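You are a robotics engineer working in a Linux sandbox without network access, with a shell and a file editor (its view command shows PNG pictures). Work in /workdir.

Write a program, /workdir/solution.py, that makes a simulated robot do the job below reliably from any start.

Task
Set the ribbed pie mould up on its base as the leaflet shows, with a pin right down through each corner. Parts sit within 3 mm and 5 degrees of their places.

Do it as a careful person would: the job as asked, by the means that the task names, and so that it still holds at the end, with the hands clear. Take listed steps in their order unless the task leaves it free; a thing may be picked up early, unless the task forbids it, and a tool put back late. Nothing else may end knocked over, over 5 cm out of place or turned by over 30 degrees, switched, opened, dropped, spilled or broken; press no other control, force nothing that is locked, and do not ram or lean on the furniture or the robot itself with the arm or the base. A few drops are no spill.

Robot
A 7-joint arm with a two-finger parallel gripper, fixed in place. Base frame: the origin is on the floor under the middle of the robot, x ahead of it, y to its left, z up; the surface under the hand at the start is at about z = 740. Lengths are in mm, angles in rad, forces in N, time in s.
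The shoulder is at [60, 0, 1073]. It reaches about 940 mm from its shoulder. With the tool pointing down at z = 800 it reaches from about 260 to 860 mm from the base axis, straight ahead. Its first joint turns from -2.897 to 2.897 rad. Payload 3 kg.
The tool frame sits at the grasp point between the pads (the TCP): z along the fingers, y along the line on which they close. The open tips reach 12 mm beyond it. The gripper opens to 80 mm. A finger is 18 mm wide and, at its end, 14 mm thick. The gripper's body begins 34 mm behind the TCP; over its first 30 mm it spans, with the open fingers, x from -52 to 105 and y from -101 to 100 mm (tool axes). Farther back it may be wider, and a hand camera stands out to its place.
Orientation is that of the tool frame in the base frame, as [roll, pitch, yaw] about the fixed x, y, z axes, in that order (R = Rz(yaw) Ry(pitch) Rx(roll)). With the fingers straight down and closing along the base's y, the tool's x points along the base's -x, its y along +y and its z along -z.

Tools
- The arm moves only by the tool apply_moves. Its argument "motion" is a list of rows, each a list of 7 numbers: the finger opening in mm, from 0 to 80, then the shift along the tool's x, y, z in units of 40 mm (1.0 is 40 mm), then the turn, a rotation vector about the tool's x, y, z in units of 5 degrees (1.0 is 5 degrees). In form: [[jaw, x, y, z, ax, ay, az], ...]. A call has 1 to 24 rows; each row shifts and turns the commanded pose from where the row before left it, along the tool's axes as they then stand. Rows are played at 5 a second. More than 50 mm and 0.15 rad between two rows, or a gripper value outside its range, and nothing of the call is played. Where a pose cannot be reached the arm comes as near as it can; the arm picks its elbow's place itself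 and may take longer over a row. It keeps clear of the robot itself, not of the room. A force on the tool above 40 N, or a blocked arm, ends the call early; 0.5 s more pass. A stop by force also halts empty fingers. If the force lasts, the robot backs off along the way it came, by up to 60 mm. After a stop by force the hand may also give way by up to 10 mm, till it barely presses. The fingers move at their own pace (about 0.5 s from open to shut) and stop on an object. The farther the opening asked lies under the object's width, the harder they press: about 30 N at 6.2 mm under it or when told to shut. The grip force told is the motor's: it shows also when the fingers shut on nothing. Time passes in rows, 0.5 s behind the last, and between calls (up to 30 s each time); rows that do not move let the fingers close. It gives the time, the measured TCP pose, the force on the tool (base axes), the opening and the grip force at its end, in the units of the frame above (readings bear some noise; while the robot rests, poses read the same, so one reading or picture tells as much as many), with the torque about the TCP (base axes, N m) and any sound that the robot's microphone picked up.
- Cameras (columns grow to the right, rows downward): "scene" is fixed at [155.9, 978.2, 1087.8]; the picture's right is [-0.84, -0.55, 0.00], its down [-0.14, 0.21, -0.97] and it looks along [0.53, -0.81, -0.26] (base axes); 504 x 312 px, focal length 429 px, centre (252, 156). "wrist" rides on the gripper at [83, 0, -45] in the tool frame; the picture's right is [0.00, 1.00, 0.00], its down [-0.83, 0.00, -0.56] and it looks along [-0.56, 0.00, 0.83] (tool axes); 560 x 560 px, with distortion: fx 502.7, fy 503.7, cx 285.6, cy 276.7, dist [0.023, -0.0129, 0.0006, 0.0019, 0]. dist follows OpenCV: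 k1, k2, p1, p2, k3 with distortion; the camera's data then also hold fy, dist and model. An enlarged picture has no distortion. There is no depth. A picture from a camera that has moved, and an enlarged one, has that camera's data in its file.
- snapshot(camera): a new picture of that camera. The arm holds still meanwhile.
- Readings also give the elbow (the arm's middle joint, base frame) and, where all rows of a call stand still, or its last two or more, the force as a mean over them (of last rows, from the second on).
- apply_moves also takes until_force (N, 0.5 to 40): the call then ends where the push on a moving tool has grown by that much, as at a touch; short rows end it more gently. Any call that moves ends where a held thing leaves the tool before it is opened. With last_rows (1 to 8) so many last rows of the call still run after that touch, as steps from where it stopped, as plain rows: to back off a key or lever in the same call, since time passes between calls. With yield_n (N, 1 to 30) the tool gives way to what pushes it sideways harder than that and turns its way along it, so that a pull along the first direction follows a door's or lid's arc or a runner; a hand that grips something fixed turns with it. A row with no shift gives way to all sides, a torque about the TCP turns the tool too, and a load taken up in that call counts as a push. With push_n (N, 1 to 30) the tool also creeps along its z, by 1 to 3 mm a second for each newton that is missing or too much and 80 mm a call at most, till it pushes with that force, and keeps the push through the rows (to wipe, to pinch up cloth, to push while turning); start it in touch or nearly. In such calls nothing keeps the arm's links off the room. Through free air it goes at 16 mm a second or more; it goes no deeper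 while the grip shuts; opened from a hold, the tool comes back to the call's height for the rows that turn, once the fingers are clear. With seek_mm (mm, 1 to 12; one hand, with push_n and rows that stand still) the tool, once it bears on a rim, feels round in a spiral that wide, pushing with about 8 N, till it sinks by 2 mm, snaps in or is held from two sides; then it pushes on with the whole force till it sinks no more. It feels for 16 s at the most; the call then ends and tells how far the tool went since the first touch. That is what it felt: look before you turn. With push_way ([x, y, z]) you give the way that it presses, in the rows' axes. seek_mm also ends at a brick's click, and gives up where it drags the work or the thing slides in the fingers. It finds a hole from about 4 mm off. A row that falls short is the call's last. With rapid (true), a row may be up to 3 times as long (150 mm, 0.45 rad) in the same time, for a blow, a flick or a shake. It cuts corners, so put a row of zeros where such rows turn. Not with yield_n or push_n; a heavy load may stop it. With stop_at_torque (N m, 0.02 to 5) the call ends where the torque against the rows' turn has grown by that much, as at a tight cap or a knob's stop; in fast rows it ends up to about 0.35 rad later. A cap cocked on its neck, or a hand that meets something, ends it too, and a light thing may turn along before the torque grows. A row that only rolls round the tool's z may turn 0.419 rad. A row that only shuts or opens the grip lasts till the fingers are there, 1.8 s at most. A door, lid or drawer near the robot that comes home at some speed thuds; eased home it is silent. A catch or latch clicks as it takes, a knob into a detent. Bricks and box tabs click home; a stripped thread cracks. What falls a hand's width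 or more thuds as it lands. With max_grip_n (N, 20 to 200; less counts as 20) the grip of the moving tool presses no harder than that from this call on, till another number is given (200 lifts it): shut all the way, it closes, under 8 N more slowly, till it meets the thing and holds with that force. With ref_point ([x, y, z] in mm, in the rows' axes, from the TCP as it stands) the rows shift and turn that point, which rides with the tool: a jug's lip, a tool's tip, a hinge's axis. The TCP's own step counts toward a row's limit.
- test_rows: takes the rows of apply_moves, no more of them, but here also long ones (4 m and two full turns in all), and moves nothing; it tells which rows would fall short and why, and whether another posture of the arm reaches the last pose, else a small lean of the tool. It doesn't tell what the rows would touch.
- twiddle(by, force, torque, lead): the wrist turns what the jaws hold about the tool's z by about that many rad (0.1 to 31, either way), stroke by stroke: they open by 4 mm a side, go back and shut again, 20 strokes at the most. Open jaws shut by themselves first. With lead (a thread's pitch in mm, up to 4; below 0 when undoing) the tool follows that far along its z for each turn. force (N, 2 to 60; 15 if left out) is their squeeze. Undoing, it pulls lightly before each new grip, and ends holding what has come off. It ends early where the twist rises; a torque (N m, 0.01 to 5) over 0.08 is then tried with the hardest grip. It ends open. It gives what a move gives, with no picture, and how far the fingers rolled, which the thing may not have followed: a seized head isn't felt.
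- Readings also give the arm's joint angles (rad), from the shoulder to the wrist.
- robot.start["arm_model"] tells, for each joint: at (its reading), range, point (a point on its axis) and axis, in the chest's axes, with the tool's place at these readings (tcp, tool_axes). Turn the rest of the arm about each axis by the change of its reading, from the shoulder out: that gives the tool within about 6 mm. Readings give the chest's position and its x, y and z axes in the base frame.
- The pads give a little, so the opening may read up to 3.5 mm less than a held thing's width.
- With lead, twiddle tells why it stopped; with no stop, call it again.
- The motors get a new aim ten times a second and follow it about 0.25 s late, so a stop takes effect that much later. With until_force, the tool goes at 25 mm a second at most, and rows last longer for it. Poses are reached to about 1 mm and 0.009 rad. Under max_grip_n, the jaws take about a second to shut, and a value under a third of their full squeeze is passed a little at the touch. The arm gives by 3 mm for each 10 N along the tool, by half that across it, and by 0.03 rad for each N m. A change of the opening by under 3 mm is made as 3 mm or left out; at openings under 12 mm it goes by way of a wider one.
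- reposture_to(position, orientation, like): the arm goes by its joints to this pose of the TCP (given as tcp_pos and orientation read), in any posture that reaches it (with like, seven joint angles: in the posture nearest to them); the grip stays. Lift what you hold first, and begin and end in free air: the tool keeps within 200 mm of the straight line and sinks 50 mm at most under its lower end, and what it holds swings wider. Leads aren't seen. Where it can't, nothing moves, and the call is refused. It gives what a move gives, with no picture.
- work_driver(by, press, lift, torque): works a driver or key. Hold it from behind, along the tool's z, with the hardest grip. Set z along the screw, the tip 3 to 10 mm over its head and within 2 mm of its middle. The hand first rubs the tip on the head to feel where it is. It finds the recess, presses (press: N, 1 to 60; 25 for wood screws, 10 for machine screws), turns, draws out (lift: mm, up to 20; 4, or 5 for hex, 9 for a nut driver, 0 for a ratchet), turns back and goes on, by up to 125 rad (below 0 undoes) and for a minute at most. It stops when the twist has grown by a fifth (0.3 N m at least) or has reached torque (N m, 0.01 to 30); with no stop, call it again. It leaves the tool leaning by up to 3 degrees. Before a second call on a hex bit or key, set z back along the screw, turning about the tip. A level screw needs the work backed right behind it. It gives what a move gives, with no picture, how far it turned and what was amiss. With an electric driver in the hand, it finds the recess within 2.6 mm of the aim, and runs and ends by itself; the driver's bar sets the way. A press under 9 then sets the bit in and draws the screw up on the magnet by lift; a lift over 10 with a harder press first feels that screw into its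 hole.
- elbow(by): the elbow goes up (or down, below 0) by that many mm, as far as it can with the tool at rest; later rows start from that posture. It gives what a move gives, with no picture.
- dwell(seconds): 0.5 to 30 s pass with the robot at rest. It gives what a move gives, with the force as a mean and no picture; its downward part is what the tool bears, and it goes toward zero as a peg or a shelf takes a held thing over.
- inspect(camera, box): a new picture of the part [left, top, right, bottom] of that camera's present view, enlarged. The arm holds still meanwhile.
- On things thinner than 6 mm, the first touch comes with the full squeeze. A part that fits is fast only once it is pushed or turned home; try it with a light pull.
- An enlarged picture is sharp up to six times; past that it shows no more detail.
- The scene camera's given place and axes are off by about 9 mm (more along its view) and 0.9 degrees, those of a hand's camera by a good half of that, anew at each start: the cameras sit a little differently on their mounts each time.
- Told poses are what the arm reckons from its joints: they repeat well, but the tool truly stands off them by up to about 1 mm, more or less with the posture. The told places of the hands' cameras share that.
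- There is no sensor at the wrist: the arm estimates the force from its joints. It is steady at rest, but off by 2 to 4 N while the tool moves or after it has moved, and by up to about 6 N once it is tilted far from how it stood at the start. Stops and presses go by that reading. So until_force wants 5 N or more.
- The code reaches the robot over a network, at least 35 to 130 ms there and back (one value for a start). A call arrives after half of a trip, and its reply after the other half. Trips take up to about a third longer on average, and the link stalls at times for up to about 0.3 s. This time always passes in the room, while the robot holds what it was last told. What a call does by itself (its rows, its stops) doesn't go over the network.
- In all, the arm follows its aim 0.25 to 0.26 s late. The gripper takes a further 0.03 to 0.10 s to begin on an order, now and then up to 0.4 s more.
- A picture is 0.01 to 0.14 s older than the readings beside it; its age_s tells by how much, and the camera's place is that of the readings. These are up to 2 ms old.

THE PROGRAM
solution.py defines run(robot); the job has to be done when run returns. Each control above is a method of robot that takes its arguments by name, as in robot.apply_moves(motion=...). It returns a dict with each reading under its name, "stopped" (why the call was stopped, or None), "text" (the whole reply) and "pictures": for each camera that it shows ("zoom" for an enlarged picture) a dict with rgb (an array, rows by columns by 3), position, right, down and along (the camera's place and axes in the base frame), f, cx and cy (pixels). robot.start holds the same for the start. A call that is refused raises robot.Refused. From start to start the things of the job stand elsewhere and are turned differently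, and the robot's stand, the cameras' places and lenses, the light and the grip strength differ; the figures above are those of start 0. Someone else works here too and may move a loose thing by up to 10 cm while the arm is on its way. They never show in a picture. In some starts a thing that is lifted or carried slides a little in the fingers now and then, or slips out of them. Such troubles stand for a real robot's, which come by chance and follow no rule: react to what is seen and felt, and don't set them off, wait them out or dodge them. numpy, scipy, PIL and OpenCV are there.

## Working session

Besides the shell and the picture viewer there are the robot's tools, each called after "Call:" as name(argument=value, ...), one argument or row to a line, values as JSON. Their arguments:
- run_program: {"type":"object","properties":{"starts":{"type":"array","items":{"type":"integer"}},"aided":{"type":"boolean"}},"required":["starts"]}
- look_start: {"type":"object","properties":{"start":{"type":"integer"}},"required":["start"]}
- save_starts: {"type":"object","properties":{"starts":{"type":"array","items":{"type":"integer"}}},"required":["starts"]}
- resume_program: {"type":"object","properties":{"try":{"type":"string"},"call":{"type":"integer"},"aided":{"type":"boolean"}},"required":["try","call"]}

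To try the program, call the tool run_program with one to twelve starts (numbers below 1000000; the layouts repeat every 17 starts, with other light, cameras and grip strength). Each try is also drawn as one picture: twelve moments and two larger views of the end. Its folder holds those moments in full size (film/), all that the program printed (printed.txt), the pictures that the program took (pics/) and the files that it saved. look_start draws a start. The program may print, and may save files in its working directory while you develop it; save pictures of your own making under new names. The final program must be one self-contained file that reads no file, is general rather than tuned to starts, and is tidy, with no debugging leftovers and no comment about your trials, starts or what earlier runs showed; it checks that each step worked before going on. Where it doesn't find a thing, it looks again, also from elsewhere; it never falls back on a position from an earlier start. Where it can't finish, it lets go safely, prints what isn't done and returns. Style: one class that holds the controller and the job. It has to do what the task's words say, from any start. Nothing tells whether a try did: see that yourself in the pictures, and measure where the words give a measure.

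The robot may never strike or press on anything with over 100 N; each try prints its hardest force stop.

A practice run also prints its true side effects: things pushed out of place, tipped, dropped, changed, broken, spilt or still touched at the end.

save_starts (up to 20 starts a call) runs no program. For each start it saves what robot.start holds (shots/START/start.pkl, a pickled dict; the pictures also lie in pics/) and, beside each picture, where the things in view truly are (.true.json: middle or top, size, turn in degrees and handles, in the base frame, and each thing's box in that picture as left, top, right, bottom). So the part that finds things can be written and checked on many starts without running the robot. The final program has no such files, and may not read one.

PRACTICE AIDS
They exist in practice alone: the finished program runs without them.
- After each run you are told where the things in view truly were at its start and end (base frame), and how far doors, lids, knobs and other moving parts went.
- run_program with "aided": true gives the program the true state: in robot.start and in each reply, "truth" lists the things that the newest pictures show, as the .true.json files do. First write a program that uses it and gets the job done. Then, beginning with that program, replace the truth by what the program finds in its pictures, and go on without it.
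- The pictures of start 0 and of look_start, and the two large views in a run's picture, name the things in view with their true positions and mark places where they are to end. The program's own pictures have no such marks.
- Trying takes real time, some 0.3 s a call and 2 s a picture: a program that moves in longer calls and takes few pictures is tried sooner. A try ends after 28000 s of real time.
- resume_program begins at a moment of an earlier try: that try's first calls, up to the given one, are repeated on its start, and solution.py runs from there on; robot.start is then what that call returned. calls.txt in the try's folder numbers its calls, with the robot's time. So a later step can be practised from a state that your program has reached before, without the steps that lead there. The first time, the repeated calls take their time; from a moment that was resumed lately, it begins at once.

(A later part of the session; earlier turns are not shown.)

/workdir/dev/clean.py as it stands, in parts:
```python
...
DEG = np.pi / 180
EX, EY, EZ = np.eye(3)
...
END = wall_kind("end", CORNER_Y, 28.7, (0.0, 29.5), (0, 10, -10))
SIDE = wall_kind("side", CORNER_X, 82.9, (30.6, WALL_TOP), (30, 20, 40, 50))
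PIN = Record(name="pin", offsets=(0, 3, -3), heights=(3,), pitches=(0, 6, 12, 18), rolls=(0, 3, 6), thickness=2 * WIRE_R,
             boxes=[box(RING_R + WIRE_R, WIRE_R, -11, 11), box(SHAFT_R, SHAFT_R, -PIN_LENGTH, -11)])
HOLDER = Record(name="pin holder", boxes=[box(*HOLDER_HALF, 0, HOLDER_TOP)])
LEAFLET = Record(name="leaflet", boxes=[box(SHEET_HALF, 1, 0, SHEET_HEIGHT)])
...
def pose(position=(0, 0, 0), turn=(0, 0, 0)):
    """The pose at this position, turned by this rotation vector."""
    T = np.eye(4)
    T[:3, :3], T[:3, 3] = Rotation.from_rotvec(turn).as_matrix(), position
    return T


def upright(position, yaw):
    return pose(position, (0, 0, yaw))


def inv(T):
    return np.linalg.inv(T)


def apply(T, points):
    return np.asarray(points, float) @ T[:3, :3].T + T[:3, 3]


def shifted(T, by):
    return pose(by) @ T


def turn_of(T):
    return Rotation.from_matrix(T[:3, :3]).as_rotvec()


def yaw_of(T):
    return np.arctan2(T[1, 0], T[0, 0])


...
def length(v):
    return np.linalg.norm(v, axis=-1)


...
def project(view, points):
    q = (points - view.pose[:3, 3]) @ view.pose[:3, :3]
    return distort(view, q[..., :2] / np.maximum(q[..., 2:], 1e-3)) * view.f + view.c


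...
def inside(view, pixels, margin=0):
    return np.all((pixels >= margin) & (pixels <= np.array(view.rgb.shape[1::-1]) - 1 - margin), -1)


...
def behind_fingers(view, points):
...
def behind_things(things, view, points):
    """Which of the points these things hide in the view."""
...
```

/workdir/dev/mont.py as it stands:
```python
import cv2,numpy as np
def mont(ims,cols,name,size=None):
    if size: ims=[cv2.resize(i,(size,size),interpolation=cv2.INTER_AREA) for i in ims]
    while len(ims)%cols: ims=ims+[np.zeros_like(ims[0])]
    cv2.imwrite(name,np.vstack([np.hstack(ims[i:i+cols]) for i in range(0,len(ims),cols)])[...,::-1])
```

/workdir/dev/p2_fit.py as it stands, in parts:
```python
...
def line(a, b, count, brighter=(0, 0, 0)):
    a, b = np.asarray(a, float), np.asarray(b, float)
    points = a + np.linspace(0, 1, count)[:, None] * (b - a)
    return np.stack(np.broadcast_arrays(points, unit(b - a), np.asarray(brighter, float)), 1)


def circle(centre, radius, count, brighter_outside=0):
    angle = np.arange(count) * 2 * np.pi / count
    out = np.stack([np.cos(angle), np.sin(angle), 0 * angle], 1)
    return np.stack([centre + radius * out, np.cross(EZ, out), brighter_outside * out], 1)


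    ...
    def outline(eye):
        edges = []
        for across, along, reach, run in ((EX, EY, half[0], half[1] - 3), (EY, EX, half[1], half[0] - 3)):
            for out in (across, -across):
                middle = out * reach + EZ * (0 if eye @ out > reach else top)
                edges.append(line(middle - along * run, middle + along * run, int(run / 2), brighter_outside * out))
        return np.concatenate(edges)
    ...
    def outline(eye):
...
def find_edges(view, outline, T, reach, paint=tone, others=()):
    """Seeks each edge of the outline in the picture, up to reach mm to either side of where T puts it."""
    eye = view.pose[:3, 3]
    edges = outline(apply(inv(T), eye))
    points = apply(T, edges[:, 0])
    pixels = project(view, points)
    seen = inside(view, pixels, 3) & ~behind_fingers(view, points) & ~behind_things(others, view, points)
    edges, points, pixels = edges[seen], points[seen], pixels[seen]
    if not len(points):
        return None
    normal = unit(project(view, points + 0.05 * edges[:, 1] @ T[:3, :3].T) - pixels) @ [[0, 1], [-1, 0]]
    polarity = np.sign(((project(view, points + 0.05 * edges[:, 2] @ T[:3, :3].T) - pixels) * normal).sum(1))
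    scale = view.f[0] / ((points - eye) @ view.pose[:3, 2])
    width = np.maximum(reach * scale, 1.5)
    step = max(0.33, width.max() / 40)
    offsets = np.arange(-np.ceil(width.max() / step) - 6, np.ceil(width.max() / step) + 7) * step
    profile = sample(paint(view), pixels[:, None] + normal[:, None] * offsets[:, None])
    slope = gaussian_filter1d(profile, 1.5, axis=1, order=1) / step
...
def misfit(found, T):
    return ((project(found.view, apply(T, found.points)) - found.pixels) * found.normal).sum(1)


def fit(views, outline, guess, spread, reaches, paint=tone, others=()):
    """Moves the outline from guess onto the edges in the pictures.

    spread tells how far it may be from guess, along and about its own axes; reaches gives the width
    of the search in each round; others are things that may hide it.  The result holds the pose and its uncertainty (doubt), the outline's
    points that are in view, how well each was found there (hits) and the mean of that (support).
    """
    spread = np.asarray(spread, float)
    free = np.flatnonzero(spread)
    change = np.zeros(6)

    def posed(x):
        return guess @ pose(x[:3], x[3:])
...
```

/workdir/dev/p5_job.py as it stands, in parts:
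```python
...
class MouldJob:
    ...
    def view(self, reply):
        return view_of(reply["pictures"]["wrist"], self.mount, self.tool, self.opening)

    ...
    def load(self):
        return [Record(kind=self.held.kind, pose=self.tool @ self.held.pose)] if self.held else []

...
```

```bash
cd /workdir; echo == 1; sed -n '/> put_wall/,$p' runs/011_start1/trace.txt | grep -v 'settle<\|  look' | cut -c1-170 | head -30; echo == 3;  grep -B12 -A22 -m1 'not where' runs/011_start3/trace.txt | cut -c1-170; grep -A12 Traceback runs/011_start3/trace.txt
```

```text
== 1
> put_wall
  #47 t67.3 travel<hover rows 8 [537.8, 276.0, 873.8] F [-0.2, -0.4, -0.8] op 3.4  
   fit measure v22 wall_outline sup 0.80 n 170 d [0.02, 0.64, -0.05] [0.1, -0.16, 0.15] doubt [0.14, 0.07, 0.22]
   fit track_base v22 mould_outline sup 1.00 n 55 d [-0.2, -1.08, -0.05] [0.0, 0.0, 0.02] doubt [0.14, 0.81, 0.98]
  #49 t70.9 glide<put_wall rows 6 [537.4, 273.9, 804.4] F [-0.6, -0.3, 0.7] op 3.4  
  TRUTH mould end [536.0, 276.0, 784.0] -65.0 1
   fit measure v23 wall_outline sup 0.74 n 169 d [0.39, 0.29, -0.36] [0.22, -0.01, 0.24] doubt [0.17, 0.08, 0.22]
   fit track_base v23 mould_outline sup 1.00 n 51 d [-0.07, 0.51, -0.82] [0.0, 0.0, -0.01] doubt [0.07, 0.14, 0.15]
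   settled [[0.37, 0.72, 0.75], [0.38, 0.73, 0.82]]
   height 8.79 xy [0.64, 0.5]
  #57 t80.3 glide<put_wall rows 14 [538.0, 274.4, 798.4] F [0.3, -1.8, 1.2] op 3.4 STOP stopped in row 6: the force on the tool changed by as much as was asked; the comma
   height 5.79 xy [0.45, -0.27]
  #58 t81.3 glide<put_wall rows 2 [537.0, 274.8, 803.1] F [0.0, -1.0, -1.2] op 3.4  
  #59 t82.4 glide<put_wall rows 1 [537.0, 274.6, 803.7] F [-1.2, 0.2, -0.9] op 3.4  
   fit measure v24 wall_outline sup 0.74 n 169 d [-0.32, -0.33, 0.23] [-0.06, 0.0, -0.03] doubt [0.18, 0.08, 0.23]
   fit track_base v24 mould_outline sup 1.00 n 51 d [-0.21, -0.27, 0.18] [0.0, 0.0, -0.01] doubt [0.06, 0.13, 0.14]
   settled [[0.14, -0.16, 0.41], [0.36, -0.06, 0.26]]
   height 8.33 xy [0.18, -0.2]
  #67 t92.4 glide<put_wall rows 14 [537.2, 274.1, 794.3] F [-0.3, -0.1, 0.6] op 3.4 STOP stopped in row 10: the force on the tool changed by as much as was asked; the com
   height 1.73 xy [0.19, -0.38]
  #68 t93.6 glide<put_wall rows 3 [537.4, 274.8, 802.4] F [-0.5, -1.3, -2.2] op 3.4  
  #69 t94.4 glide<put_wall rows 1 [536.8, 274.2, 804.5] F [-0.5, -0.1, -1.8] op 3.4  
   fit measure v25 wall_outline sup 0.75 n 167 d [0.77, 0.41, 0.17] [0.03, 0.01, 0.13] doubt [0.18, 0.08, 0.23]
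   fit track_base v25 mould_outline sup 1.00 n 51 d [0.04, 0.38, -0.07] [0.0, 0.0, 0.01] doubt [0.06, 0.13, 0.14]
   settled [[-0.03, -0.05, 0.06], [-0.01, -0.04, -0.11]]
   height 7.97 xy [-0.04, -0.04]
  #72 t98.3 glide<put_wall rows 13 [537.3, 274.1, 794.0] F [-0.9, -0.7, 1.2] op 3.4 STOP stopped in row 10: the force on the tool changed by as much as was asked; the com
   height 1.67 xy [-0.48, 0.05]
  #73 t99.5 glide<put_wall rows 3 [537.7, 274.6, 802.6] F [-0.5, -0.8, -2.3] op 3.4  
  #74 t100.3 glide<put_wall rows 1 [537.4, 273.9, 804.6] F [-0.4, 0.3, -2.1] op 3.4  
== 3
> pick end
> review end
> plan_grip end
  grip [525.0, 46.0, 738.0] [0.0, 0.0, 50.0] lean [0.0, -0.0, 0.0] reach 151.85
  #34 t48.5 travel<look_at rows 19 [477.6, 41.5, 1039.4] F [-0.9, 1.2, 1.0] op 80.0  
  look v18 #35
  loose [('pin', [738.0, -107.0, 820.0]), ('pin', [718.0, -67.0, 820.0]), ('pin', [699.0, -26.0, 820.0]), ('pin', [680.0, 15.0, 820.0]), ('end', [526.0, 47.0, 738.0]), ('
> plan_grip end
  grip [526.0, 47.0, 738.0] [0.0, 0.0, 50.0] lean [0.0, -0.0, 0.0] reach 153.24
  #36 t54.2 travel<pick rows 17 [526.4, 46.9, 878.8] F [0.8, -0.8, 0.7] op 24.2  
  look v19 #37
   fit remeasure v19 wall_outline sup 0.14 n 319 d [-0.11, 0.74, 1.05] [0.0, 0.0, -1.04] doubt [0.26, 0.09, 0.66]
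! pick: the end is not where it was
  #38 t55.5 jaws<run rows 3 [526.4, 46.9, 878.7] F [0.7, -0.8, 0.7] op 24.2  
  #39 t56.2 glide<run rows 1 [526.4, 46.8, 878.8] F [0.8, -0.8, 0.7] op 24.2  
> pick end
> review end
> plan_grip end
  grip [526.0, 47.0, 738.0] [0.0, 0.0, 50.0] lean [0.0, -0.0, 0.0] reach 153.24
  #40 t60.3 travel<look_at rows 17 [478.5, 42.9, 1037.2] F [1.0, 0.0, -0.9] op 79.6  
  look v20 #41
  loose [('pin', [736.0, -107.0, 820.0]), ('pin', [717.0, -67.0, 820.0]), ('pin', [697.0, -26.0, 820.0]), ('pin', [678.0, 15.0, 820.0]), ('end', [524.0, 47.0, 738.0]), ('
> plan_grip end
  grip [524.0, 47.0, 738.0] [0.0, 0.0, 50.0] lean [0.0, -0.0, 0.0] reach 151.34
  #42 t65.1 travel<pick rows 17 [524.1, 45.7, 878.8] F [-0.3, 0.5, 1.3] op 24.2  
  look v21 #43
   fit remeasure v21 wall_outline sup 0.70 n 315 d [0.82, 0.93, 1.07] [0.0, 0.0, 0.18] doubt [0.1, 0.03, 0.24]
  #44 t68.2 glide<pick rows 5 [522.7, 47.5, 818.7] F [-0.3, -1.0, 0.0] op 24.2  
  look v22 #45
   fit remeasure v22 wall_outline sup 0.67 n 295 d [-0.38, -0.05, 0.12] [0.0, 0.0, 0.03] doubt [0.09, 0.03, 0.14]
  #46 t70.0 glide<pick rows 3 [522.7, 47.2, 789.7] F [-1.4, -1.4, -0.9] op 24.2  
  look v23 #47
   fit remeasure v23 wall_outline sup 0.71 n 232 d [-0.15, 0.1, -0.03] [0.0, 0.0, -0.01] doubt [0.1, 0.03, 0.12]
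  #48 t71.3 settle<settle rows 3 [523.1, 46.2, 789.5] F [-1.2, -1.1, -0.5] op 24.2  
   settled [[0.0, -0.54, 0.14]]
Traceback (most recent call last):
  File "solution.py", line 1229, in run
    try: MouldJob(_Proxy(robot)).run()
         ~~~~~~~~~~~~~~~~~~~~~~~~~~~^^
  File "solution.py", line 1144, in run
    self.pick(kind)
    ~~~~~~~~~^^^^^^
  File "solution.py", line 1203, in wrapped
    try: r = orig(self, *a, **k)
             ~~~~^^^^^^^^^^^^^^^
  File "solution.py", line 1024, in pick
    self.settle(part.pose @ plan.turn @ plan.grip, np.zeros((1, 3)), 0.6, 0)
    ~~~~~~~~~~~^^^^^^^^^^^^^^^^^^^^^^^^^^^^^^^^^^^^^^^^^^^^^^^^^^^^^^^^^^^^^
```

```bash
cd /workdir; echo == 3; grep -B14 Traceback runs/011_start3/trace.txt | cut -c1-170 | grep -v look; echo == 5; sed -n '/> put_pin/,$p' runs/011_start5/trace.txt | grep -v 'settle<\|  look' | cut -c1-170 | head -14; echo == 6; tac runs/011_start6/trace.txt | sed '/> put_wall/q' | tac | grep -v 'settle<\|  look' | cut -c1-150 | head -34
cat > dev/mf.py <<'E'
import sys;sys.path.insert(0,'/workdir/dev')
from mont import *
import pickle,os
def views(run):
    out={}
    with open(f'/workdir/runs/{run}/views.pkl','rb') as f:
        while True:
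            try: d=pickle.load(f)
            except EOFError: return out
            out[d['n']]=d
if __name__=='__main__':
    ims=[]
    for a in sys.argv[2:]:
        run,ns=a.split(':'); V=None
        for n in ns.split(','):
            f=f'/workdir/runs/{run}/fit_{int(n):03d}.jpg'
            if os.path.exists(f): ims.append(cv2.imread(f)[...,::-1])
            else: V=V or views(run); ims.append(cv2.imdecode(V[int(n)]['png'],1))
    mont(ims,int(sys.argv[1]),'/workdir/pics/a.png',560 if len(ims)<=3 else 480 if len(ims)<=6 else 400)
E
```

```text
== 3
  loose [('pin', [737.0, -108.0, 821.0]), ('pin', [718.0, -68.0, 821.0]), ('pin', [698.0, -27.0, 821.0]), ('pin', [679.0, 14.0, 821.0]), ('side', [768.0, 330.0, 738.0]), 
> plan_grip side
  grip [616.0, 492.0, 738.0] [-30.0, 0.0, 50.0] lean [0.0, -0.0, 0.0] reach 78.2
  #96 t137.9 travel<pick rows 13 [688.6, 316.2, 1030.3] F [0.5, 0.9, 0.4] op 23.8  out of reach, approached as far as the arm can: row 2 (row 2: joint 1 at its end (1 is 
  #97 t139.6 glide<travel rows 12 [680.2, 331.8, 1010.9] F [-0.1, 1.1, 0.1] op 23.8  out of reach, approached as far as the arm can: row 2 (row 2: joint 1 at its end (1 i
   fit remeasure v35 wall_outline sup 0.63 n 225 d [-1.62, 2.11, 0.86] [0.0, 0.0, -0.55] doubt [0.52, 0.17, 1.15]
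  #99 t141.3 glide<pick rows 21 [674.1, 343.0, 993.0] F [0.2, 0.8, -0.6] op 23.8  out of reach, approached as far as the arm can: row 3 (row 3: joint 1 at its end (1 is a
   fit remeasure v36 wall_outline sup 0.64 n 248 d [0.36, -0.01, 0.13] [0.0, 0.0, 0.2] doubt [0.51, 0.14, 1.1]
  #101 t142.7 glide<pick rows 21 [671.1, 349.4, 981.7] F [0.2, -0.8, -0.9] op 23.8  out of reach, approached as far as the arm can: row 2 (row 2: joint 1 at its end (1 is
   fit remeasure v37 wall_outline sup 0.63 n 260 d [0.09, -0.07, 0.42] [0.0, 0.0, -0.02] doubt [0.48, 0.13, 1.02]
Traceback (most recent call last):
== 5
> put_pin
  #190 t284.3 travel<hover rows 15 [456.3, 330.9, 921.2] F [0.5, -0.4, 2.0] op 4.3  
   fit measure v51 shaft_outline sup 0.76 n 81 d [-0.03, 1.7, -0.04] [-0.12, -0.04, -0.0] doubt [0.47, 0.14, 0.67]
   fit track_base v51 mould_outline sup 0.40 n 600 d [2.6, -1.51, 0.5] [0.0, 0.0, 0.01] doubt [0.09, 0.06, 0.14]
> refind_base
  #192 t288.1 travel<look_at rows 15 [468.7, 320.8, 985.7] F [1.2, 1.0, -0.2] op 4.3  
   fit refind_base v52 box_outline sup 0.76 n 149 d [-1.95, 6.23, 11.73] [0.0, 0.0, 0.06] doubt [0.1, 0.09, 0.23]
   fit track_base v52 mould_outline sup 0.27 n 734 d [1.39, -0.42, -8.53] [0.0, 0.0, -0.13] doubt [0.1, 0.14, 0.38]
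   fit refind_base v52 box_outline sup 0.76 n 149 d [-1.6, 0.46, 11.73] [0.0, 0.0, 0.16] doubt [0.1, 0.09, 0.23]
   fit track_base v52 mould_outline sup 0.27 n 734 d [1.39, -0.42, -8.53] [0.0, 0.0, -0.13] doubt [0.1, 0.14, 0.38]
  #194 t290.1 travel<look_at rows 5 [535.7, 211.9, 984.7] F [0.7, 0.5, 0.0] op 4.3  
   fit refind_base v53 box_outline sup 0.47 n 120 d [7.95, 6.97, 0.75] [0.0, 0.0, 0.04] doubt [0.29, 0.24, 0.98]
   fit track_base v53 mould_outline sup 0.28 n 445 d [-0.68, -0.36, -2.02] [0.0, 0.0, 0.01] doubt [0.19, 0.16, 0.48]
   fit refind_base v53 box_outline sup 0.42 n 138 d [-0.18, -12.45, 0.02] [0.0, 0.0, -1.79] doubt [0.31, 0.49, 0.96]
== 6
> put_wall
  #120 t173.9 travel<hover rows 7 [643.9, 142.8, 874.0] F [2.0, -0.6, -1.7] op 3.4  
   fit measure v38 wall_outline sup 0.61 n 172 d [-0.6, -1.78, 0.14] [-0.4, -0.15, -2.57] doubt [0.23, 0.33, 0.33]
   fit track_base v38 mould_outline sup 0.63 n 339 d [-2.44, 1.89, 0.31] [0.0, 0.0, -0.28] doubt [0.06, 0.05, 0.1]
  #122 t177.3 glide<put_wall rows 6 [640.5, 142.5, 807.0] F [2.4, 1.8, 0.2] op 3.4  
  TRUTH mould side [640.0, 174.0, 787.0] -89.0 0
   fit measure v39 wall_outline sup 0.66 n 186 d [-0.21, 4.02, 0.48] [0.41, 0.02, 2.36] doubt [0.24, 0.19, 0.31]
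   fit track_base v39 mould_outline sup 0.86 n 149 d [-0.55, 1.35, -2.03] [0.0, 0.0, 0.49] doubt [0.07, 0.12, 0.2]
   settled [[0.48, -0.1, -0.6], [0.35, -0.1, -0.21]]
  #130 t186.6 glide<put_wall rows 8 [628.4, 142.2, 801.2] F [3.3, 0.4, 0.0] op 3.4  
   settled [[-0.08, 0.13, 0.89], [-0.03, 0.13, 0.74]]
   height 8.82 xy [0.13, 0.06]
  #131 t189.1 glide<put_wall rows 14 [628.4, 142.1, 794.4] F [0.3, -0.2, 0.8] op 3.4 STOP stopped in row 10: the force on the tool changed by as much 
   height 2.11 xy [0.18, -0.0]
  #132 t190.1 glide<put_wall rows 2 [628.2, 141.8, 801.9] F [3.2, 0.4, -3.4] op 3.4  
  #133 t191.2 glide<put_wall rows 2 [642.0, 142.3, 804.3] F [2.0, 0.6, 0.3] op 3.4  
  TRUTH mould side [643.0, 174.0, 784.0] -91.0 0
   fit measure v40 wall_outline sup 0.72 n 186 d [0.6, 0.55, -0.32] [-0.34, -0.11, 0.49] doubt [0.21, 0.11, 0.31]
   fit track_base v40 mould_outline sup 0.87 n 143 d [0.32, 0.25, -0.43] [0.0, 0.0, 0.06] doubt [0.07, 0.12, 0.19]
   settled [[-0.15, -0.03, -0.05], [-0.39, -0.03, 1.05]]
  #141 t200.3 glide<put_wall rows 8 [628.5, 142.8, 800.0] F [1.6, 1.6, -0.1] op 3.4  
   settled [[0.05, -0.48, -0.15], [0.71, -0.49, 0.04]]
   height 7.94 xy [-0.48, -0.39]
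  #148 t209.8 glide<put_wall rows 13 [628.6, 141.0, 794.4] F [1.0, 2.2, 1.4] op 3.4 STOP stopped in row 10: the force on the tool changed by as much a
   height 2.14 xy [-0.78, -0.09]
  #149 t210.8 glide<put_wall rows 2 [628.4, 141.7, 802.3] F [0.8, 2.0, 0.2] op 3.4  
  #150 t211.9 glide<put_wall rows 2 [642.6, 142.2, 804.2] F [0.9, 0.2, -0.2] op 3.4  
   fit measure v41 wall_outline sup 0.68 n 186 d [-0.15, 0.13, -0.0] [0.18, -0.09, -0.1] doubt [0.22, 0.11, 0.32]
   fit track_base v41 mould_outline sup 0.90 n 143 d [-0.09, 0.04, 0.14] [0.0, 0.0, -0.02] doubt [0.07, 0.12, 0.19]
   settled [[-0.12, 0.58, 0.18], [-0.11, 0.58, 0.29]]
  #158 t221.1 glide<put_wall rows 8 [628.0, 140.9, 801.2] F [1.9, -1.9, 0.4] op 3.4  
   settled [[0.03, -0.24, -0.1], [0.04, -0.24, -0.35]]
   height 7.78 xy [-0.24, -0.04]
  #163 t227.7 glide<put_wall rows 13 [628.3, 141.3, 794.4] F [-0.2, 0.4, 0.0] op 3.4 STOP stopped in row 7: the force on the tool changed by as much a
```

```bash
cd /workdir; grep -m1 'out of reach' runs/011_start3/trace.txt; grep -h '  mount' runs/011_start*/trace.txt;  grep -B12 -m1 'fit measure v38' runs/011_start6/trace.txt | cut -c1-150; python dev/mf.py 3 011_start6:37,38,39 011_start5:50,51,52
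```

```text
  #96 t137.9 travel<pick rows 13 [688.6, 316.2, 1030.3] F [0.5, 0.9, 0.4] op 23.8  out of reach, approached as far as the arm can: row 2 (row 2: joint 1 at its end (1 is at the shoulder); short by 21.0 mm and 0.122 rad)
  mount [6.25, 2.63, 14.25] [-0.26, -0.13, 0.18] base [618.59, 313.44, 739.36] 24.9
  mount [3.0, -0.74, 5.85] [-0.05, -0.11, 0.45] base [619.97, 324.5, 739.44] 176.76
  mount [1.95, -2.55, 8.36] [-0.18, -0.58, 0.2] base [557.27, 213.43, 738.19] 154.51
  mount [-0.85, 1.3, 2.32] [0.08, -0.09, 0.18] base [585.0, 274.17, 738.16] 6.23
  mount [-1.41, 0.49, -4.0] [-0.41, -0.07, -0.14] base [542.71, 291.11, 739.58] 133.3
  mount [9.5, -4.12, -9.18] [-0.43, -0.27, -0.11] base [593.51, 174.55, 742.15] 88.52
  mount [-2.49, -1.88, -6.36] [-0.07, -0.35, 0.04] base [636.13, 259.09, 740.46] 58.29
  mount [-0.45, -7.34, -6.19] [-0.4, 0.13, 0.06] base [698.49, 115.57, 739.06] 158.68
   fit remeasure v36 wall_outline sup 0.68 n 266 d [2.78, -0.82, -0.23] [0.0, 0.0, -0.31] doubt [0.13, 0.06, 0.28]
  #114 t166.8 glide<pick rows 3 [618.3, 375.8, 790.9] F [2.3, 1.9, 1.9] op 24.1  
  look v37 #115
   fit remeasure v37 wall_outline sup 0.72 n 220 d [0.13, -0.41, 0.19] [0.0, 0.0, 0.04] doubt [0.12, 0.05, 0.15]
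  #116 t168.3 settle<settle rows 3 [617.5, 375.0, 791.5] F [2.4, 0.1, 0.1] op 24.1  
   settled [[-0.05, -0.29, 0.41]]
  #117 t169.6 jaws<pick rows 3 [617.5, 375.5, 791.5] F [2.6, -0.8, 1.5] op 3.4  
  #118 t170.9 glide<pick rows 4 [617.4, 375.0, 826.6] F [0.3, 2.4, -0.5] op 3.4  
  #119 t171.9 glide<pick rows 2 [617.3, 375.4, 875.9] F [3.1, -0.4, 0.1] op 3.4  
> put_wall
  #120 t173.9 travel<hover rows 7 [643.9, 142.8, 874.0] F [2.0, -0.6, -1.7] op 3.4  
  look v38 #121
   fit measure v38 wall_outline sup 0.61 n 172 d [-0.6, -1.78, 0.14] [-0.4, -0.15, -2.57] doubt [0.23, 0.33, 0.33]
```

View /workdir/pics/a.png

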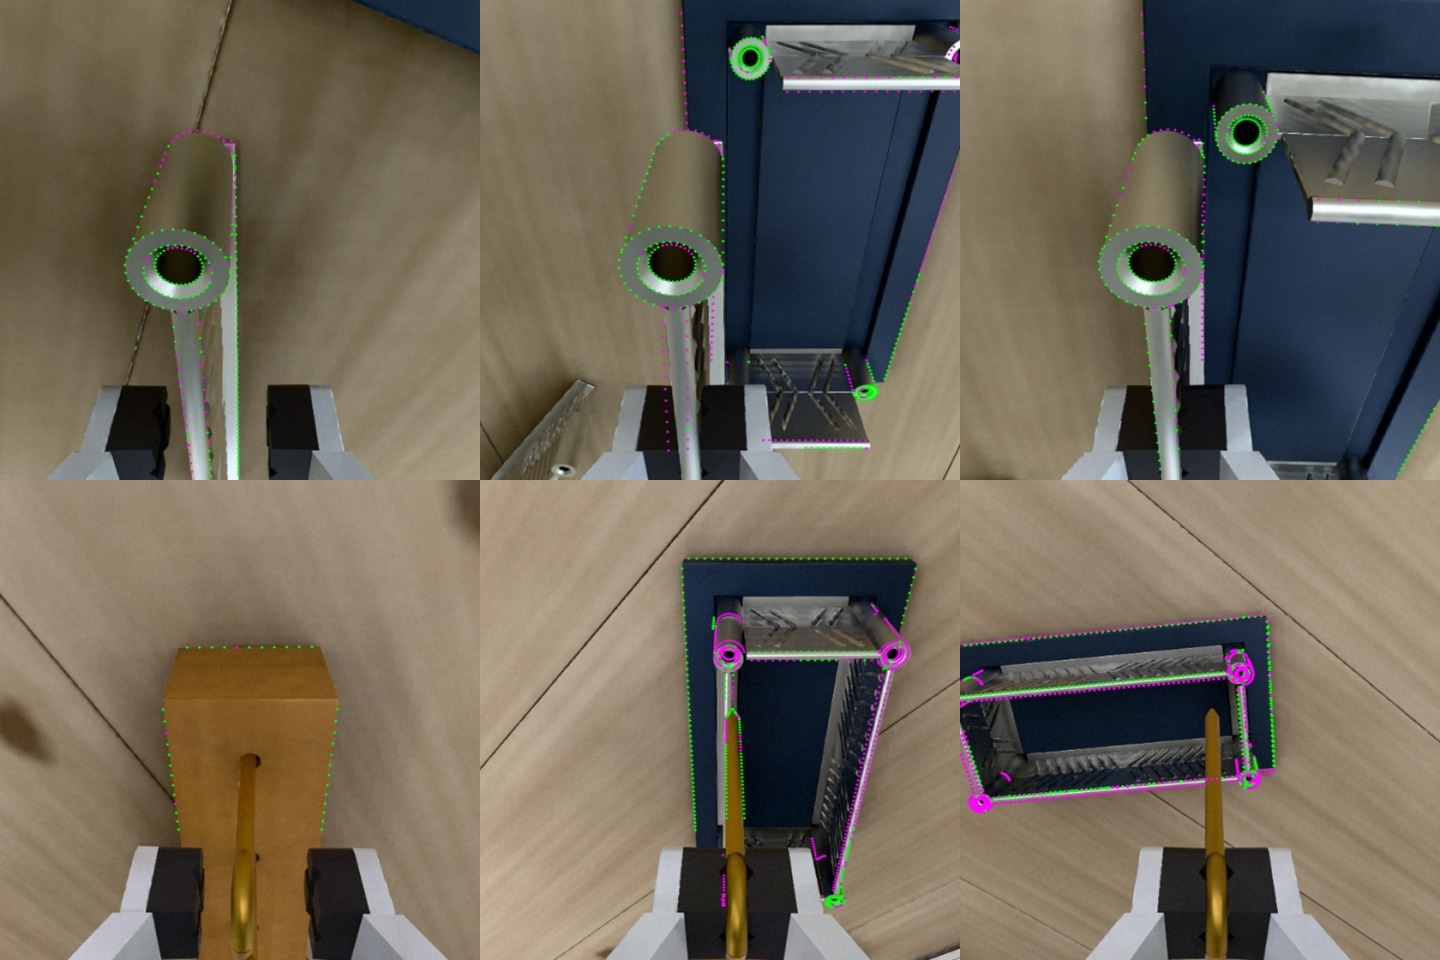

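```bash
cd /workdir; python - <<'E'
import sys;sys.path.insert(0,'dev')
from mf import *
ims=[]
for run,n in (('011_start5',50),('011_start2',19),('011_start7',10)):
    V=views(run); im=cv2.imdecode(V[n]['png'],1)[380:560]
    im=(255*(im/255.)**0.6).astype(np.uint8)
    ims.append(cv2.resize(im,None,fx=2.6,fy=2.6,interpolation=cv2.INTER_CUBIC))
mont(ims,1,'pics/a.png')
E
python - <<'E'
import pickle
st=pickle.load(open('/workdir/shots/0/start.pkl','rb')); print(st['arm_model']); print([k for k in st])
E
```

```text
{'at': [1.02067, -0.06475, 0.02478, 2.12738, 0.00175, 1.07896, 1.04458], 'range': [[-2.86234, 2.86234], [-1.72788, 1.72788], [-2.86234, 2.86234], [0.10472, 3.03687], [-2.86234, 2.86234], [-0.57596, 3.12414], [-3.64774, 2.07694]], 'point': [[60.0, 0.0, 0.0], [60.0, 0.0, 0.0], [49.3, -17.4, 315.3], [90.6, 53.8, 320.7], [280.1, 380.2, 212.0], [280.1, 380.2, 212.0], [324.3, 456.3, 105.0]], 'axis': [[0.0, 0.0, 1.0], [-0.8524, 0.5228, 0.0], [-0.0338, -0.0551, 0.9979], [-0.8651, 0.5016, -0.0016], [0.4428, 0.7621, -0.4723], [-0.8647, 0.5023, 0.0], [-0.0001, -0.0002, -1.0]], 'slides': [False, False, False, False, False, False, False], 'tcp': [324.3, 456.3, 5.0], 'tool_axes': [[-1.0, 0.0001, 0.0001], [0.0001, 1.0, -0.0002], [-0.0001, -0.0002, -1.0]]}
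['stopped', 'text', 'time_s', 'tcp_pos', 'orientation', 'ft_force', 'moment', 'opening', 'grip_force', 'joint angles', 'elbow', 'chest position', 'chest axes', 'pictures', 'arm_model']
```

View /workdir/pics/a.png

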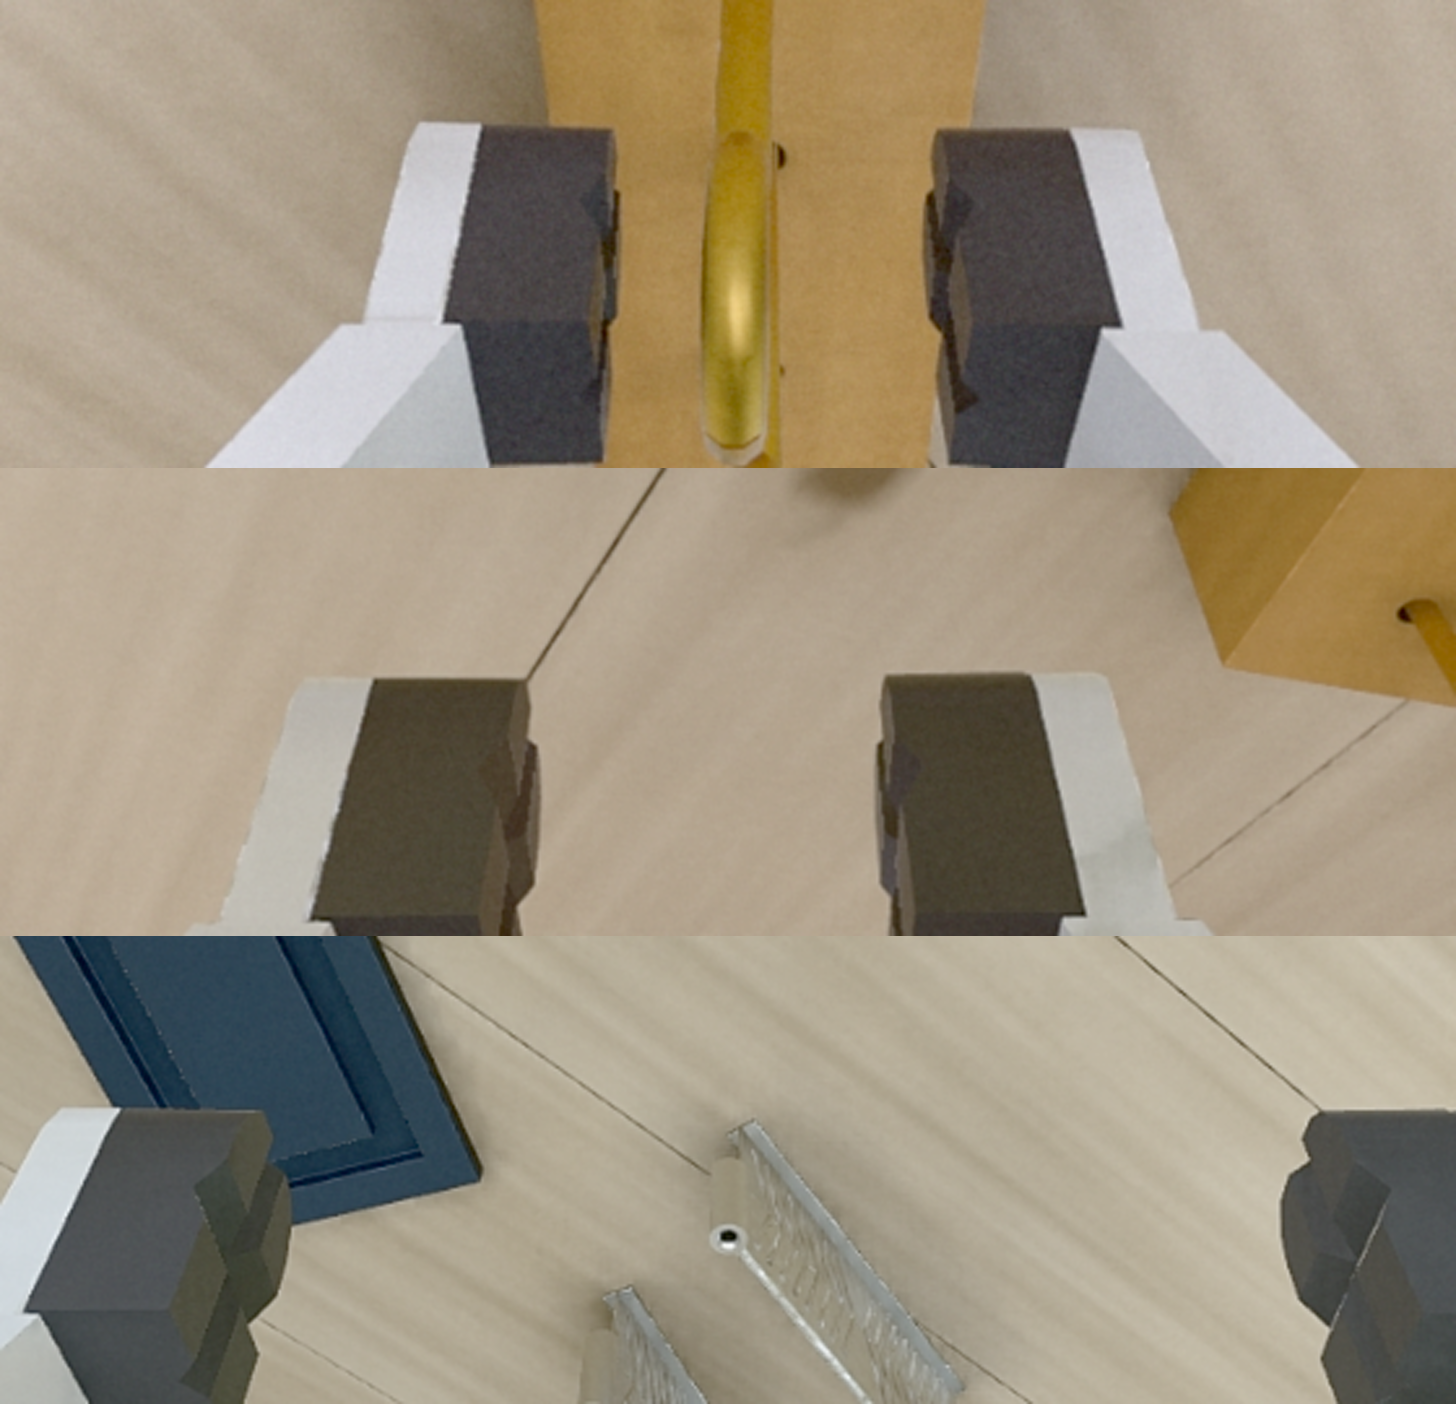

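```bash
cd /workdir; cat > dev/lib.py <<'E'
import sys,time,pickle,glob,re;sys.path.insert(0,'/workdir/dev')
for _f in ('p1_geom','p2_fit','p3_find','p4_plan'): exec(open(f'/workdir/dev/{_f}.py').read())
from mont import mont
from mf import views as _views
KINDS={k.name:k for k in (END,SIDE,PIN,HOLDER,LEAFLET)}
def load(run,ns=None):
    V={}
    for n,d in _views(run).items():
        if ns is None or n in ns:
            v=Record(**d); v.rgb=cv2.imdecode(d['png'],1).astype(np.float32); V[n]=v
    return V
def draw(v,outline,T,im=None,col=(255,0,255)):
    im=v.rgb.astype(np.uint8).copy() if im is None else im
    for p in project(v,apply(T,outline(apply(inv(T),v.pose[:3,3]))[:,0])):
        if np.abs(p).max()<2000: cv2.circle(im,tuple(np.int32(p*16)),12,col,-1,cv2.LINE_AA,4)
    return im
def rr(x,k=2): return np.round(np.asarray(x,float),k).tolist()
E
python - <<'E'
s=open('/workdir/dev/p2_fit.py').read()
s=s.replace('''    seen = inside(view, pixels, 3) & ~behind_fingers(view, points) & ~behind_things(others, view, points)
''','''    seen = inside(view, pixels, 3)
    if others is not None:
        seen &= ~behind_fingers(view, points) & ~behind_things(others, view, points)
''').replace("others are things that may hide it.  The result","others are the things that may hide it besides the fingers (None:\n    not even those).  The result")
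open('/workdir/dev/p2_fit.py','w').write(s)
E
cat > dev/fing.py <<'E'
from lib import *
G=np.array([9.,10.,7.5,10.5,0.0])   # face x, seam y, tip x, tip z, seam slope
def finger_outline(opening,G):
    y=opening/2
    return lambda eye: np.concatenate([e for s in(-1,1) for e in (line((G[0],s*(y+G[1]-5*G[4]),-5),(G[0],s*(y+G[1]+5*G[4]),5),10,s*EY),line((G[2],s*(y+1.5),G[3]),(G[2],s*(y+8.5),G[3]),8,EZ))])
runs=[]
for s in range(1,9):
    V=load(f'011_start{s}',range(3,26)); mount=inv(V[12].told)@V[12].pose; base=V[12].base
    B=[];F=[]
    for n,v in V.items():
        v.pose=v.told@mount
        if n<18 and inside(v,project(v,base[:3,3]),-20):
            own=fit([v],base_outline,base,(5,5,5,0,0,.05),(5,2)); e=find_edges(v,base_outline,own.pose,1.5)
            if e and own.support>.6: B.append(e)
        if v.opening>20 and (n>17 or n%3==0):
            o=finger_outline(v.opening,G); own=fit([v],o,v.tool,(4,4,4,0,0,0),(4,2.5,1.2),others=None); e=find_edges(v,o,own.pose,1.0,tone,None)
            if e and e.weight.mean()>.8:
                P=o(0)[:,0]; e.idx=length(e.points[:,None]-P).argmin(1); F.append(e)
    runs.append((mount,base,B,F)); print(s,len(B),len(F),[round(f.view.opening) for f in F])
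def unpack(x,k): y=x[5+10*k:][:10]; m,b=runs[k][:2]; return m@pose(y[:3],y[3:6]),shifted(b,y[6:9])@upright((0,0,0),y[9])
def res(x,parts=False):
    g=G+x[:5]; out=[];fo=[]
    for k,(m,b,B,F) in enumerate(runs):
        m,b=unpack(x,k)
        for e in B+F: e.view.pose=e.view.told@m
        out+=[misfit(e,b)*e.weight*.3 for e in B]
        for e in F:
            e.points=finger_outline(e.view.opening,g)(0)[e.idx,0]; fo.append(misfit(e,e.view.tool)*e.weight)
        out.append([(b[2,3]-740)/.4])
    out.append([(g[2]-7.5)*5])
    return (out,fo) if parts else np.concatenate(out+fo)
r=least_squares(res,np.zeros(5+10*len(runs)),loss='soft_l1',f_scale=.4,x_scale='jac',max_nfev=25)
print(G+r.x[:5]); o,fo=res(r.x,True); print(np.percentile(np.abs(np.concatenate(fo)),[50,75,90]))
for k in range(len(runs)):
    m,b=unpack(r.x,k); print(rr(m[:3,3],1),rr(turn_of(m)/DEG),'was',rr(runs[k][0][:3,3],1),rr(turn_of(runs[k][0])/DEG),rr(b[:3,3],1),rr(yaw_of(b)/DEG),rr(np.percentile(np.abs(np.concatenate([misfit(e,b) for e in runs[k][2]])),75)))
mont([cv2.resize(draw(e.view,finger_outline(e.view.opening,G+r.x[:5]),e.view.tool)[380:],None,fx=2,fy=2) for e in (runs[5][3][0],runs[5][3][-1],runs[0][3][-1])],1,'/workdir/pics/a.png')
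E
cd dev; time python fing.py
```

```text
1 9 9 [80, 80, 80, 80, 80, 80, 24, 24, 24]
2 9 11 [80, 80, 80, 80, 80, 80, 24, 24, 24, 80, 80]
3 8 11 [80, 80, 80, 80, 80, 80, 24, 80, 24, 24, 24]
4 8 11 [80, 80, 80, 80, 80, 80, 24, 24, 24, 80, 80]
5 8 11 [80, 80, 80, 80, 80, 80, 24, 24, 24, 80, 80]
6 9 10 [80, 80, 80, 80, 80, 24, 24, 24, 80, 80]
7 9 11 [80, 80, 80, 80, 80, 80, 24, 24, 24, 80, 80]
8 9 11 [80, 80, 80, 80, 80, 80, 24, 24, 24, 80, 80]
[ 8.88100711e+00  9.56141258e+00 -1.55322083e+01  2.85145140e+01
  1.52501268e-03]
[0.66259276 1.30615274 2.03518819]
[5.4, 3.4, 14.3] [-0.14, -0.01, 0.14] was [6.3, 2.6, 14.3] [-0.26, -0.13, 0.18] [618.6, 313.5, 739.4] 24.98 0.51
[3.6, -0.7, 6.0] [-0.04, -0.19, 0.5] was [3.0, -0.7, 5.9] [-0.05, -0.11, 0.45] [620.0, 324.6, 739.4] 176.71 0.61
[0.6, -4.4, 8.1] [-0.46, -0.39, -0.0] was [2.0, -2.6, 8.4] [-0.18, -0.58, 0.2] [557.4, 213.3, 738.7] 154.76 0.66
[-1.3, 3.2, 0.6] [0.27, -0.01, 0.03] was [-0.8, 1.3, 2.3] [0.08, -0.09, 0.18] [584.9, 274.3, 740.0] 6.41 0.44
[-2.5, 1.9, -5.4] [-0.25, 0.08, -0.25] was [-1.4, 0.5, -4.0] [-0.41, -0.07, -0.14] [542.8, 291.0, 740.5] 133.43 0.48
[6.4, -3.4, -8.2] [-0.06, 0.14, 0.3] was [9.5, -4.1, -9.2] [-0.43, -0.27, -0.11] [592.6, 174.2, 739.8] 88.21 0.46
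[-2.8, -1.1, -5.4] [0.09, -0.34, 0.12] was [-2.5, -1.9, -6.4] [-0.07, -0.35, 0.04] [636.0, 258.8, 739.8] 58.26 0.44
[-0.2, -7.7, -6.9] [-0.49, 0.08, -0.0] was [-0.5, -7.3, -6.2] [-0.4, 0.13, 0.06] [698.5, 115.6, 740.0] 158.74 0.45
real	0m41.557s
user	0m44.549s
sys	0m1.170s
```

View /workdir/pics/a.png

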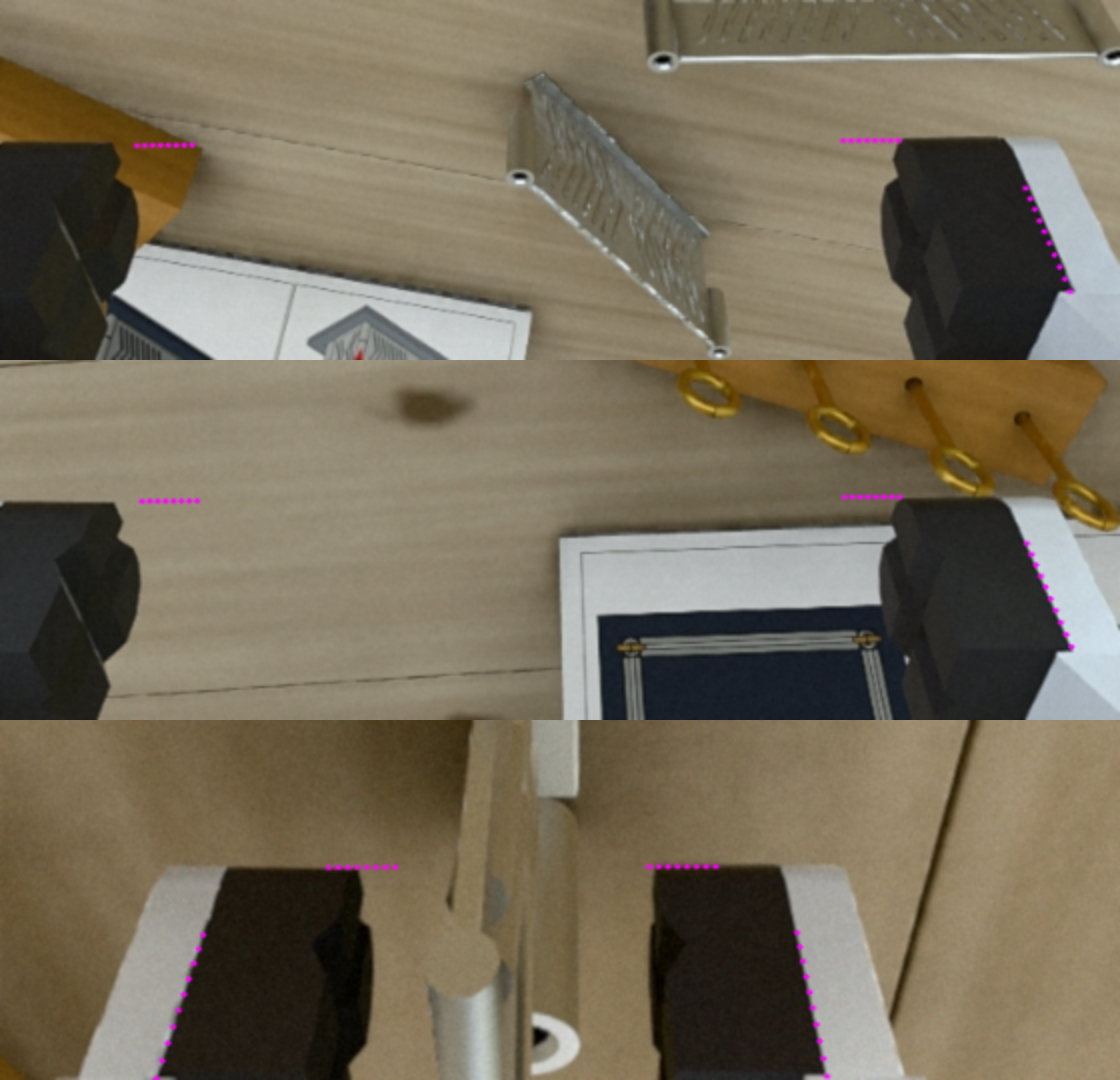

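```bash
cd /workdir/dev; python - <<'E'
s=open('fing.py').read()
s=s.replace("    B=[];F=[]\n","    B=[];F=[]\n    C=np.mean([inv(v.tool)@v.told for v in V.values()],0); print(rr(C[:3,3]),rr(C[:3,2],4),rr(np.std([(inv(v.tool)@v.told)[:3,3] for v in V.values()],0)))\n    for v in V.values(): v.tool=v.told@inv(C)\n")
s=s.replace("g=G+x[:5];","g=G+x[:5]*(1,1,0,1,0);").replace("out.append([(g[2]-7.5)*5])","out.append(x[[2,4]])").replace("s,len(B),len(F),[round(f.view.opening) for f in F]","end=''")
open('fing.py','w').write(s)
E
python fing.py
```

```text
[85.76, -0.19, -48.09] [-0.5623, 0.001, 0.8269] [0.23, 0.29, 0.21]
[85.97, -0.15, -48.16] [-0.5624, 0.0002, 0.8269] [0.25, 0.28, 0.2]
[85.64, 0.09, -48.08] [-0.5623, 0.0013, 0.8269] [0.28, 0.29, 0.2]
[86.01, -0.15, -47.98] [-0.5624, 0.0, 0.8268] [0.3, 0.3, 0.17]
[85.76, -0.16, -48.13] [-0.563, -0.0001, 0.8265] [0.32, 0.24, 0.33]
[86.01, 0.06, -48.26] [-0.5628, 0.0006, 0.8266] [0.29, 0.3, 0.24]
[86.07, 0.05, -48.05] [-0.5617, -0.0008, 0.8274] [0.29, 0.26, 0.28]
[85.67, 0.08, -48.11] [-0.5627, 0.0002, 0.8267] [0.22, 0.26, 0.28]
[9.24959086e+00 9.42898740e+00 7.50000000e+00 1.14653099e+01
 5.01666497e-19]
[0.17248678 0.34102688 0.555834  ]
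[5.4, 3.3, 14.1] [-0.17, -0.02, 0.17] was [6.3, 2.6, 14.3] [-0.26, -0.13, 0.18] [618.6, 313.5, 739.6] 24.95 0.52
[3.2, -0.3, 5.9] [0.01, -0.13, 0.51] was [3.0, -0.7, 5.9] [-0.05, -0.11, 0.45] [620.0, 324.6, 739.4] 176.71 0.63
[0.4, -3.3, 6.9] [-0.37, -0.36, -0.08] was [2.0, -2.6, 8.4] [-0.18, -0.58, 0.2] [557.4, 213.3, 739.8] 154.83 0.65
[-1.2, 2.5, 1.7] [0.22, -0.04, 0.09] was [-0.8, 1.3, 2.3] [0.08, -0.09, 0.18] [585.0, 274.2, 739.0] 6.37 0.43
[-2.6, 1.2, -4.1] [-0.31, 0.09, -0.24] was [-1.4, 0.5, -4.0] [-0.41, -0.07, -0.14] [542.8, 291.1, 739.8] 133.42 0.46
[6.5, -3.4, -7.7] [-0.04, 0.13, 0.27] was [9.5, -4.1, -9.2] [-0.43, -0.27, -0.11] [592.6, 174.2, 739.4] 88.23 0.4
[-2.5, -1.5, -5.4] [0.03, -0.38, 0.19] was [-2.5, -1.9, -6.4] [-0.07, -0.35, 0.04] [636.0, 258.8, 739.8] 58.19 0.49
[-0.7, -6.7, -7.2] [-0.36, 0.15, -0.02] was [-0.5, -7.3, -6.2] [-0.4, 0.13, 0.06] [698.5, 115.6, 740.1] 158.77 0.42
```

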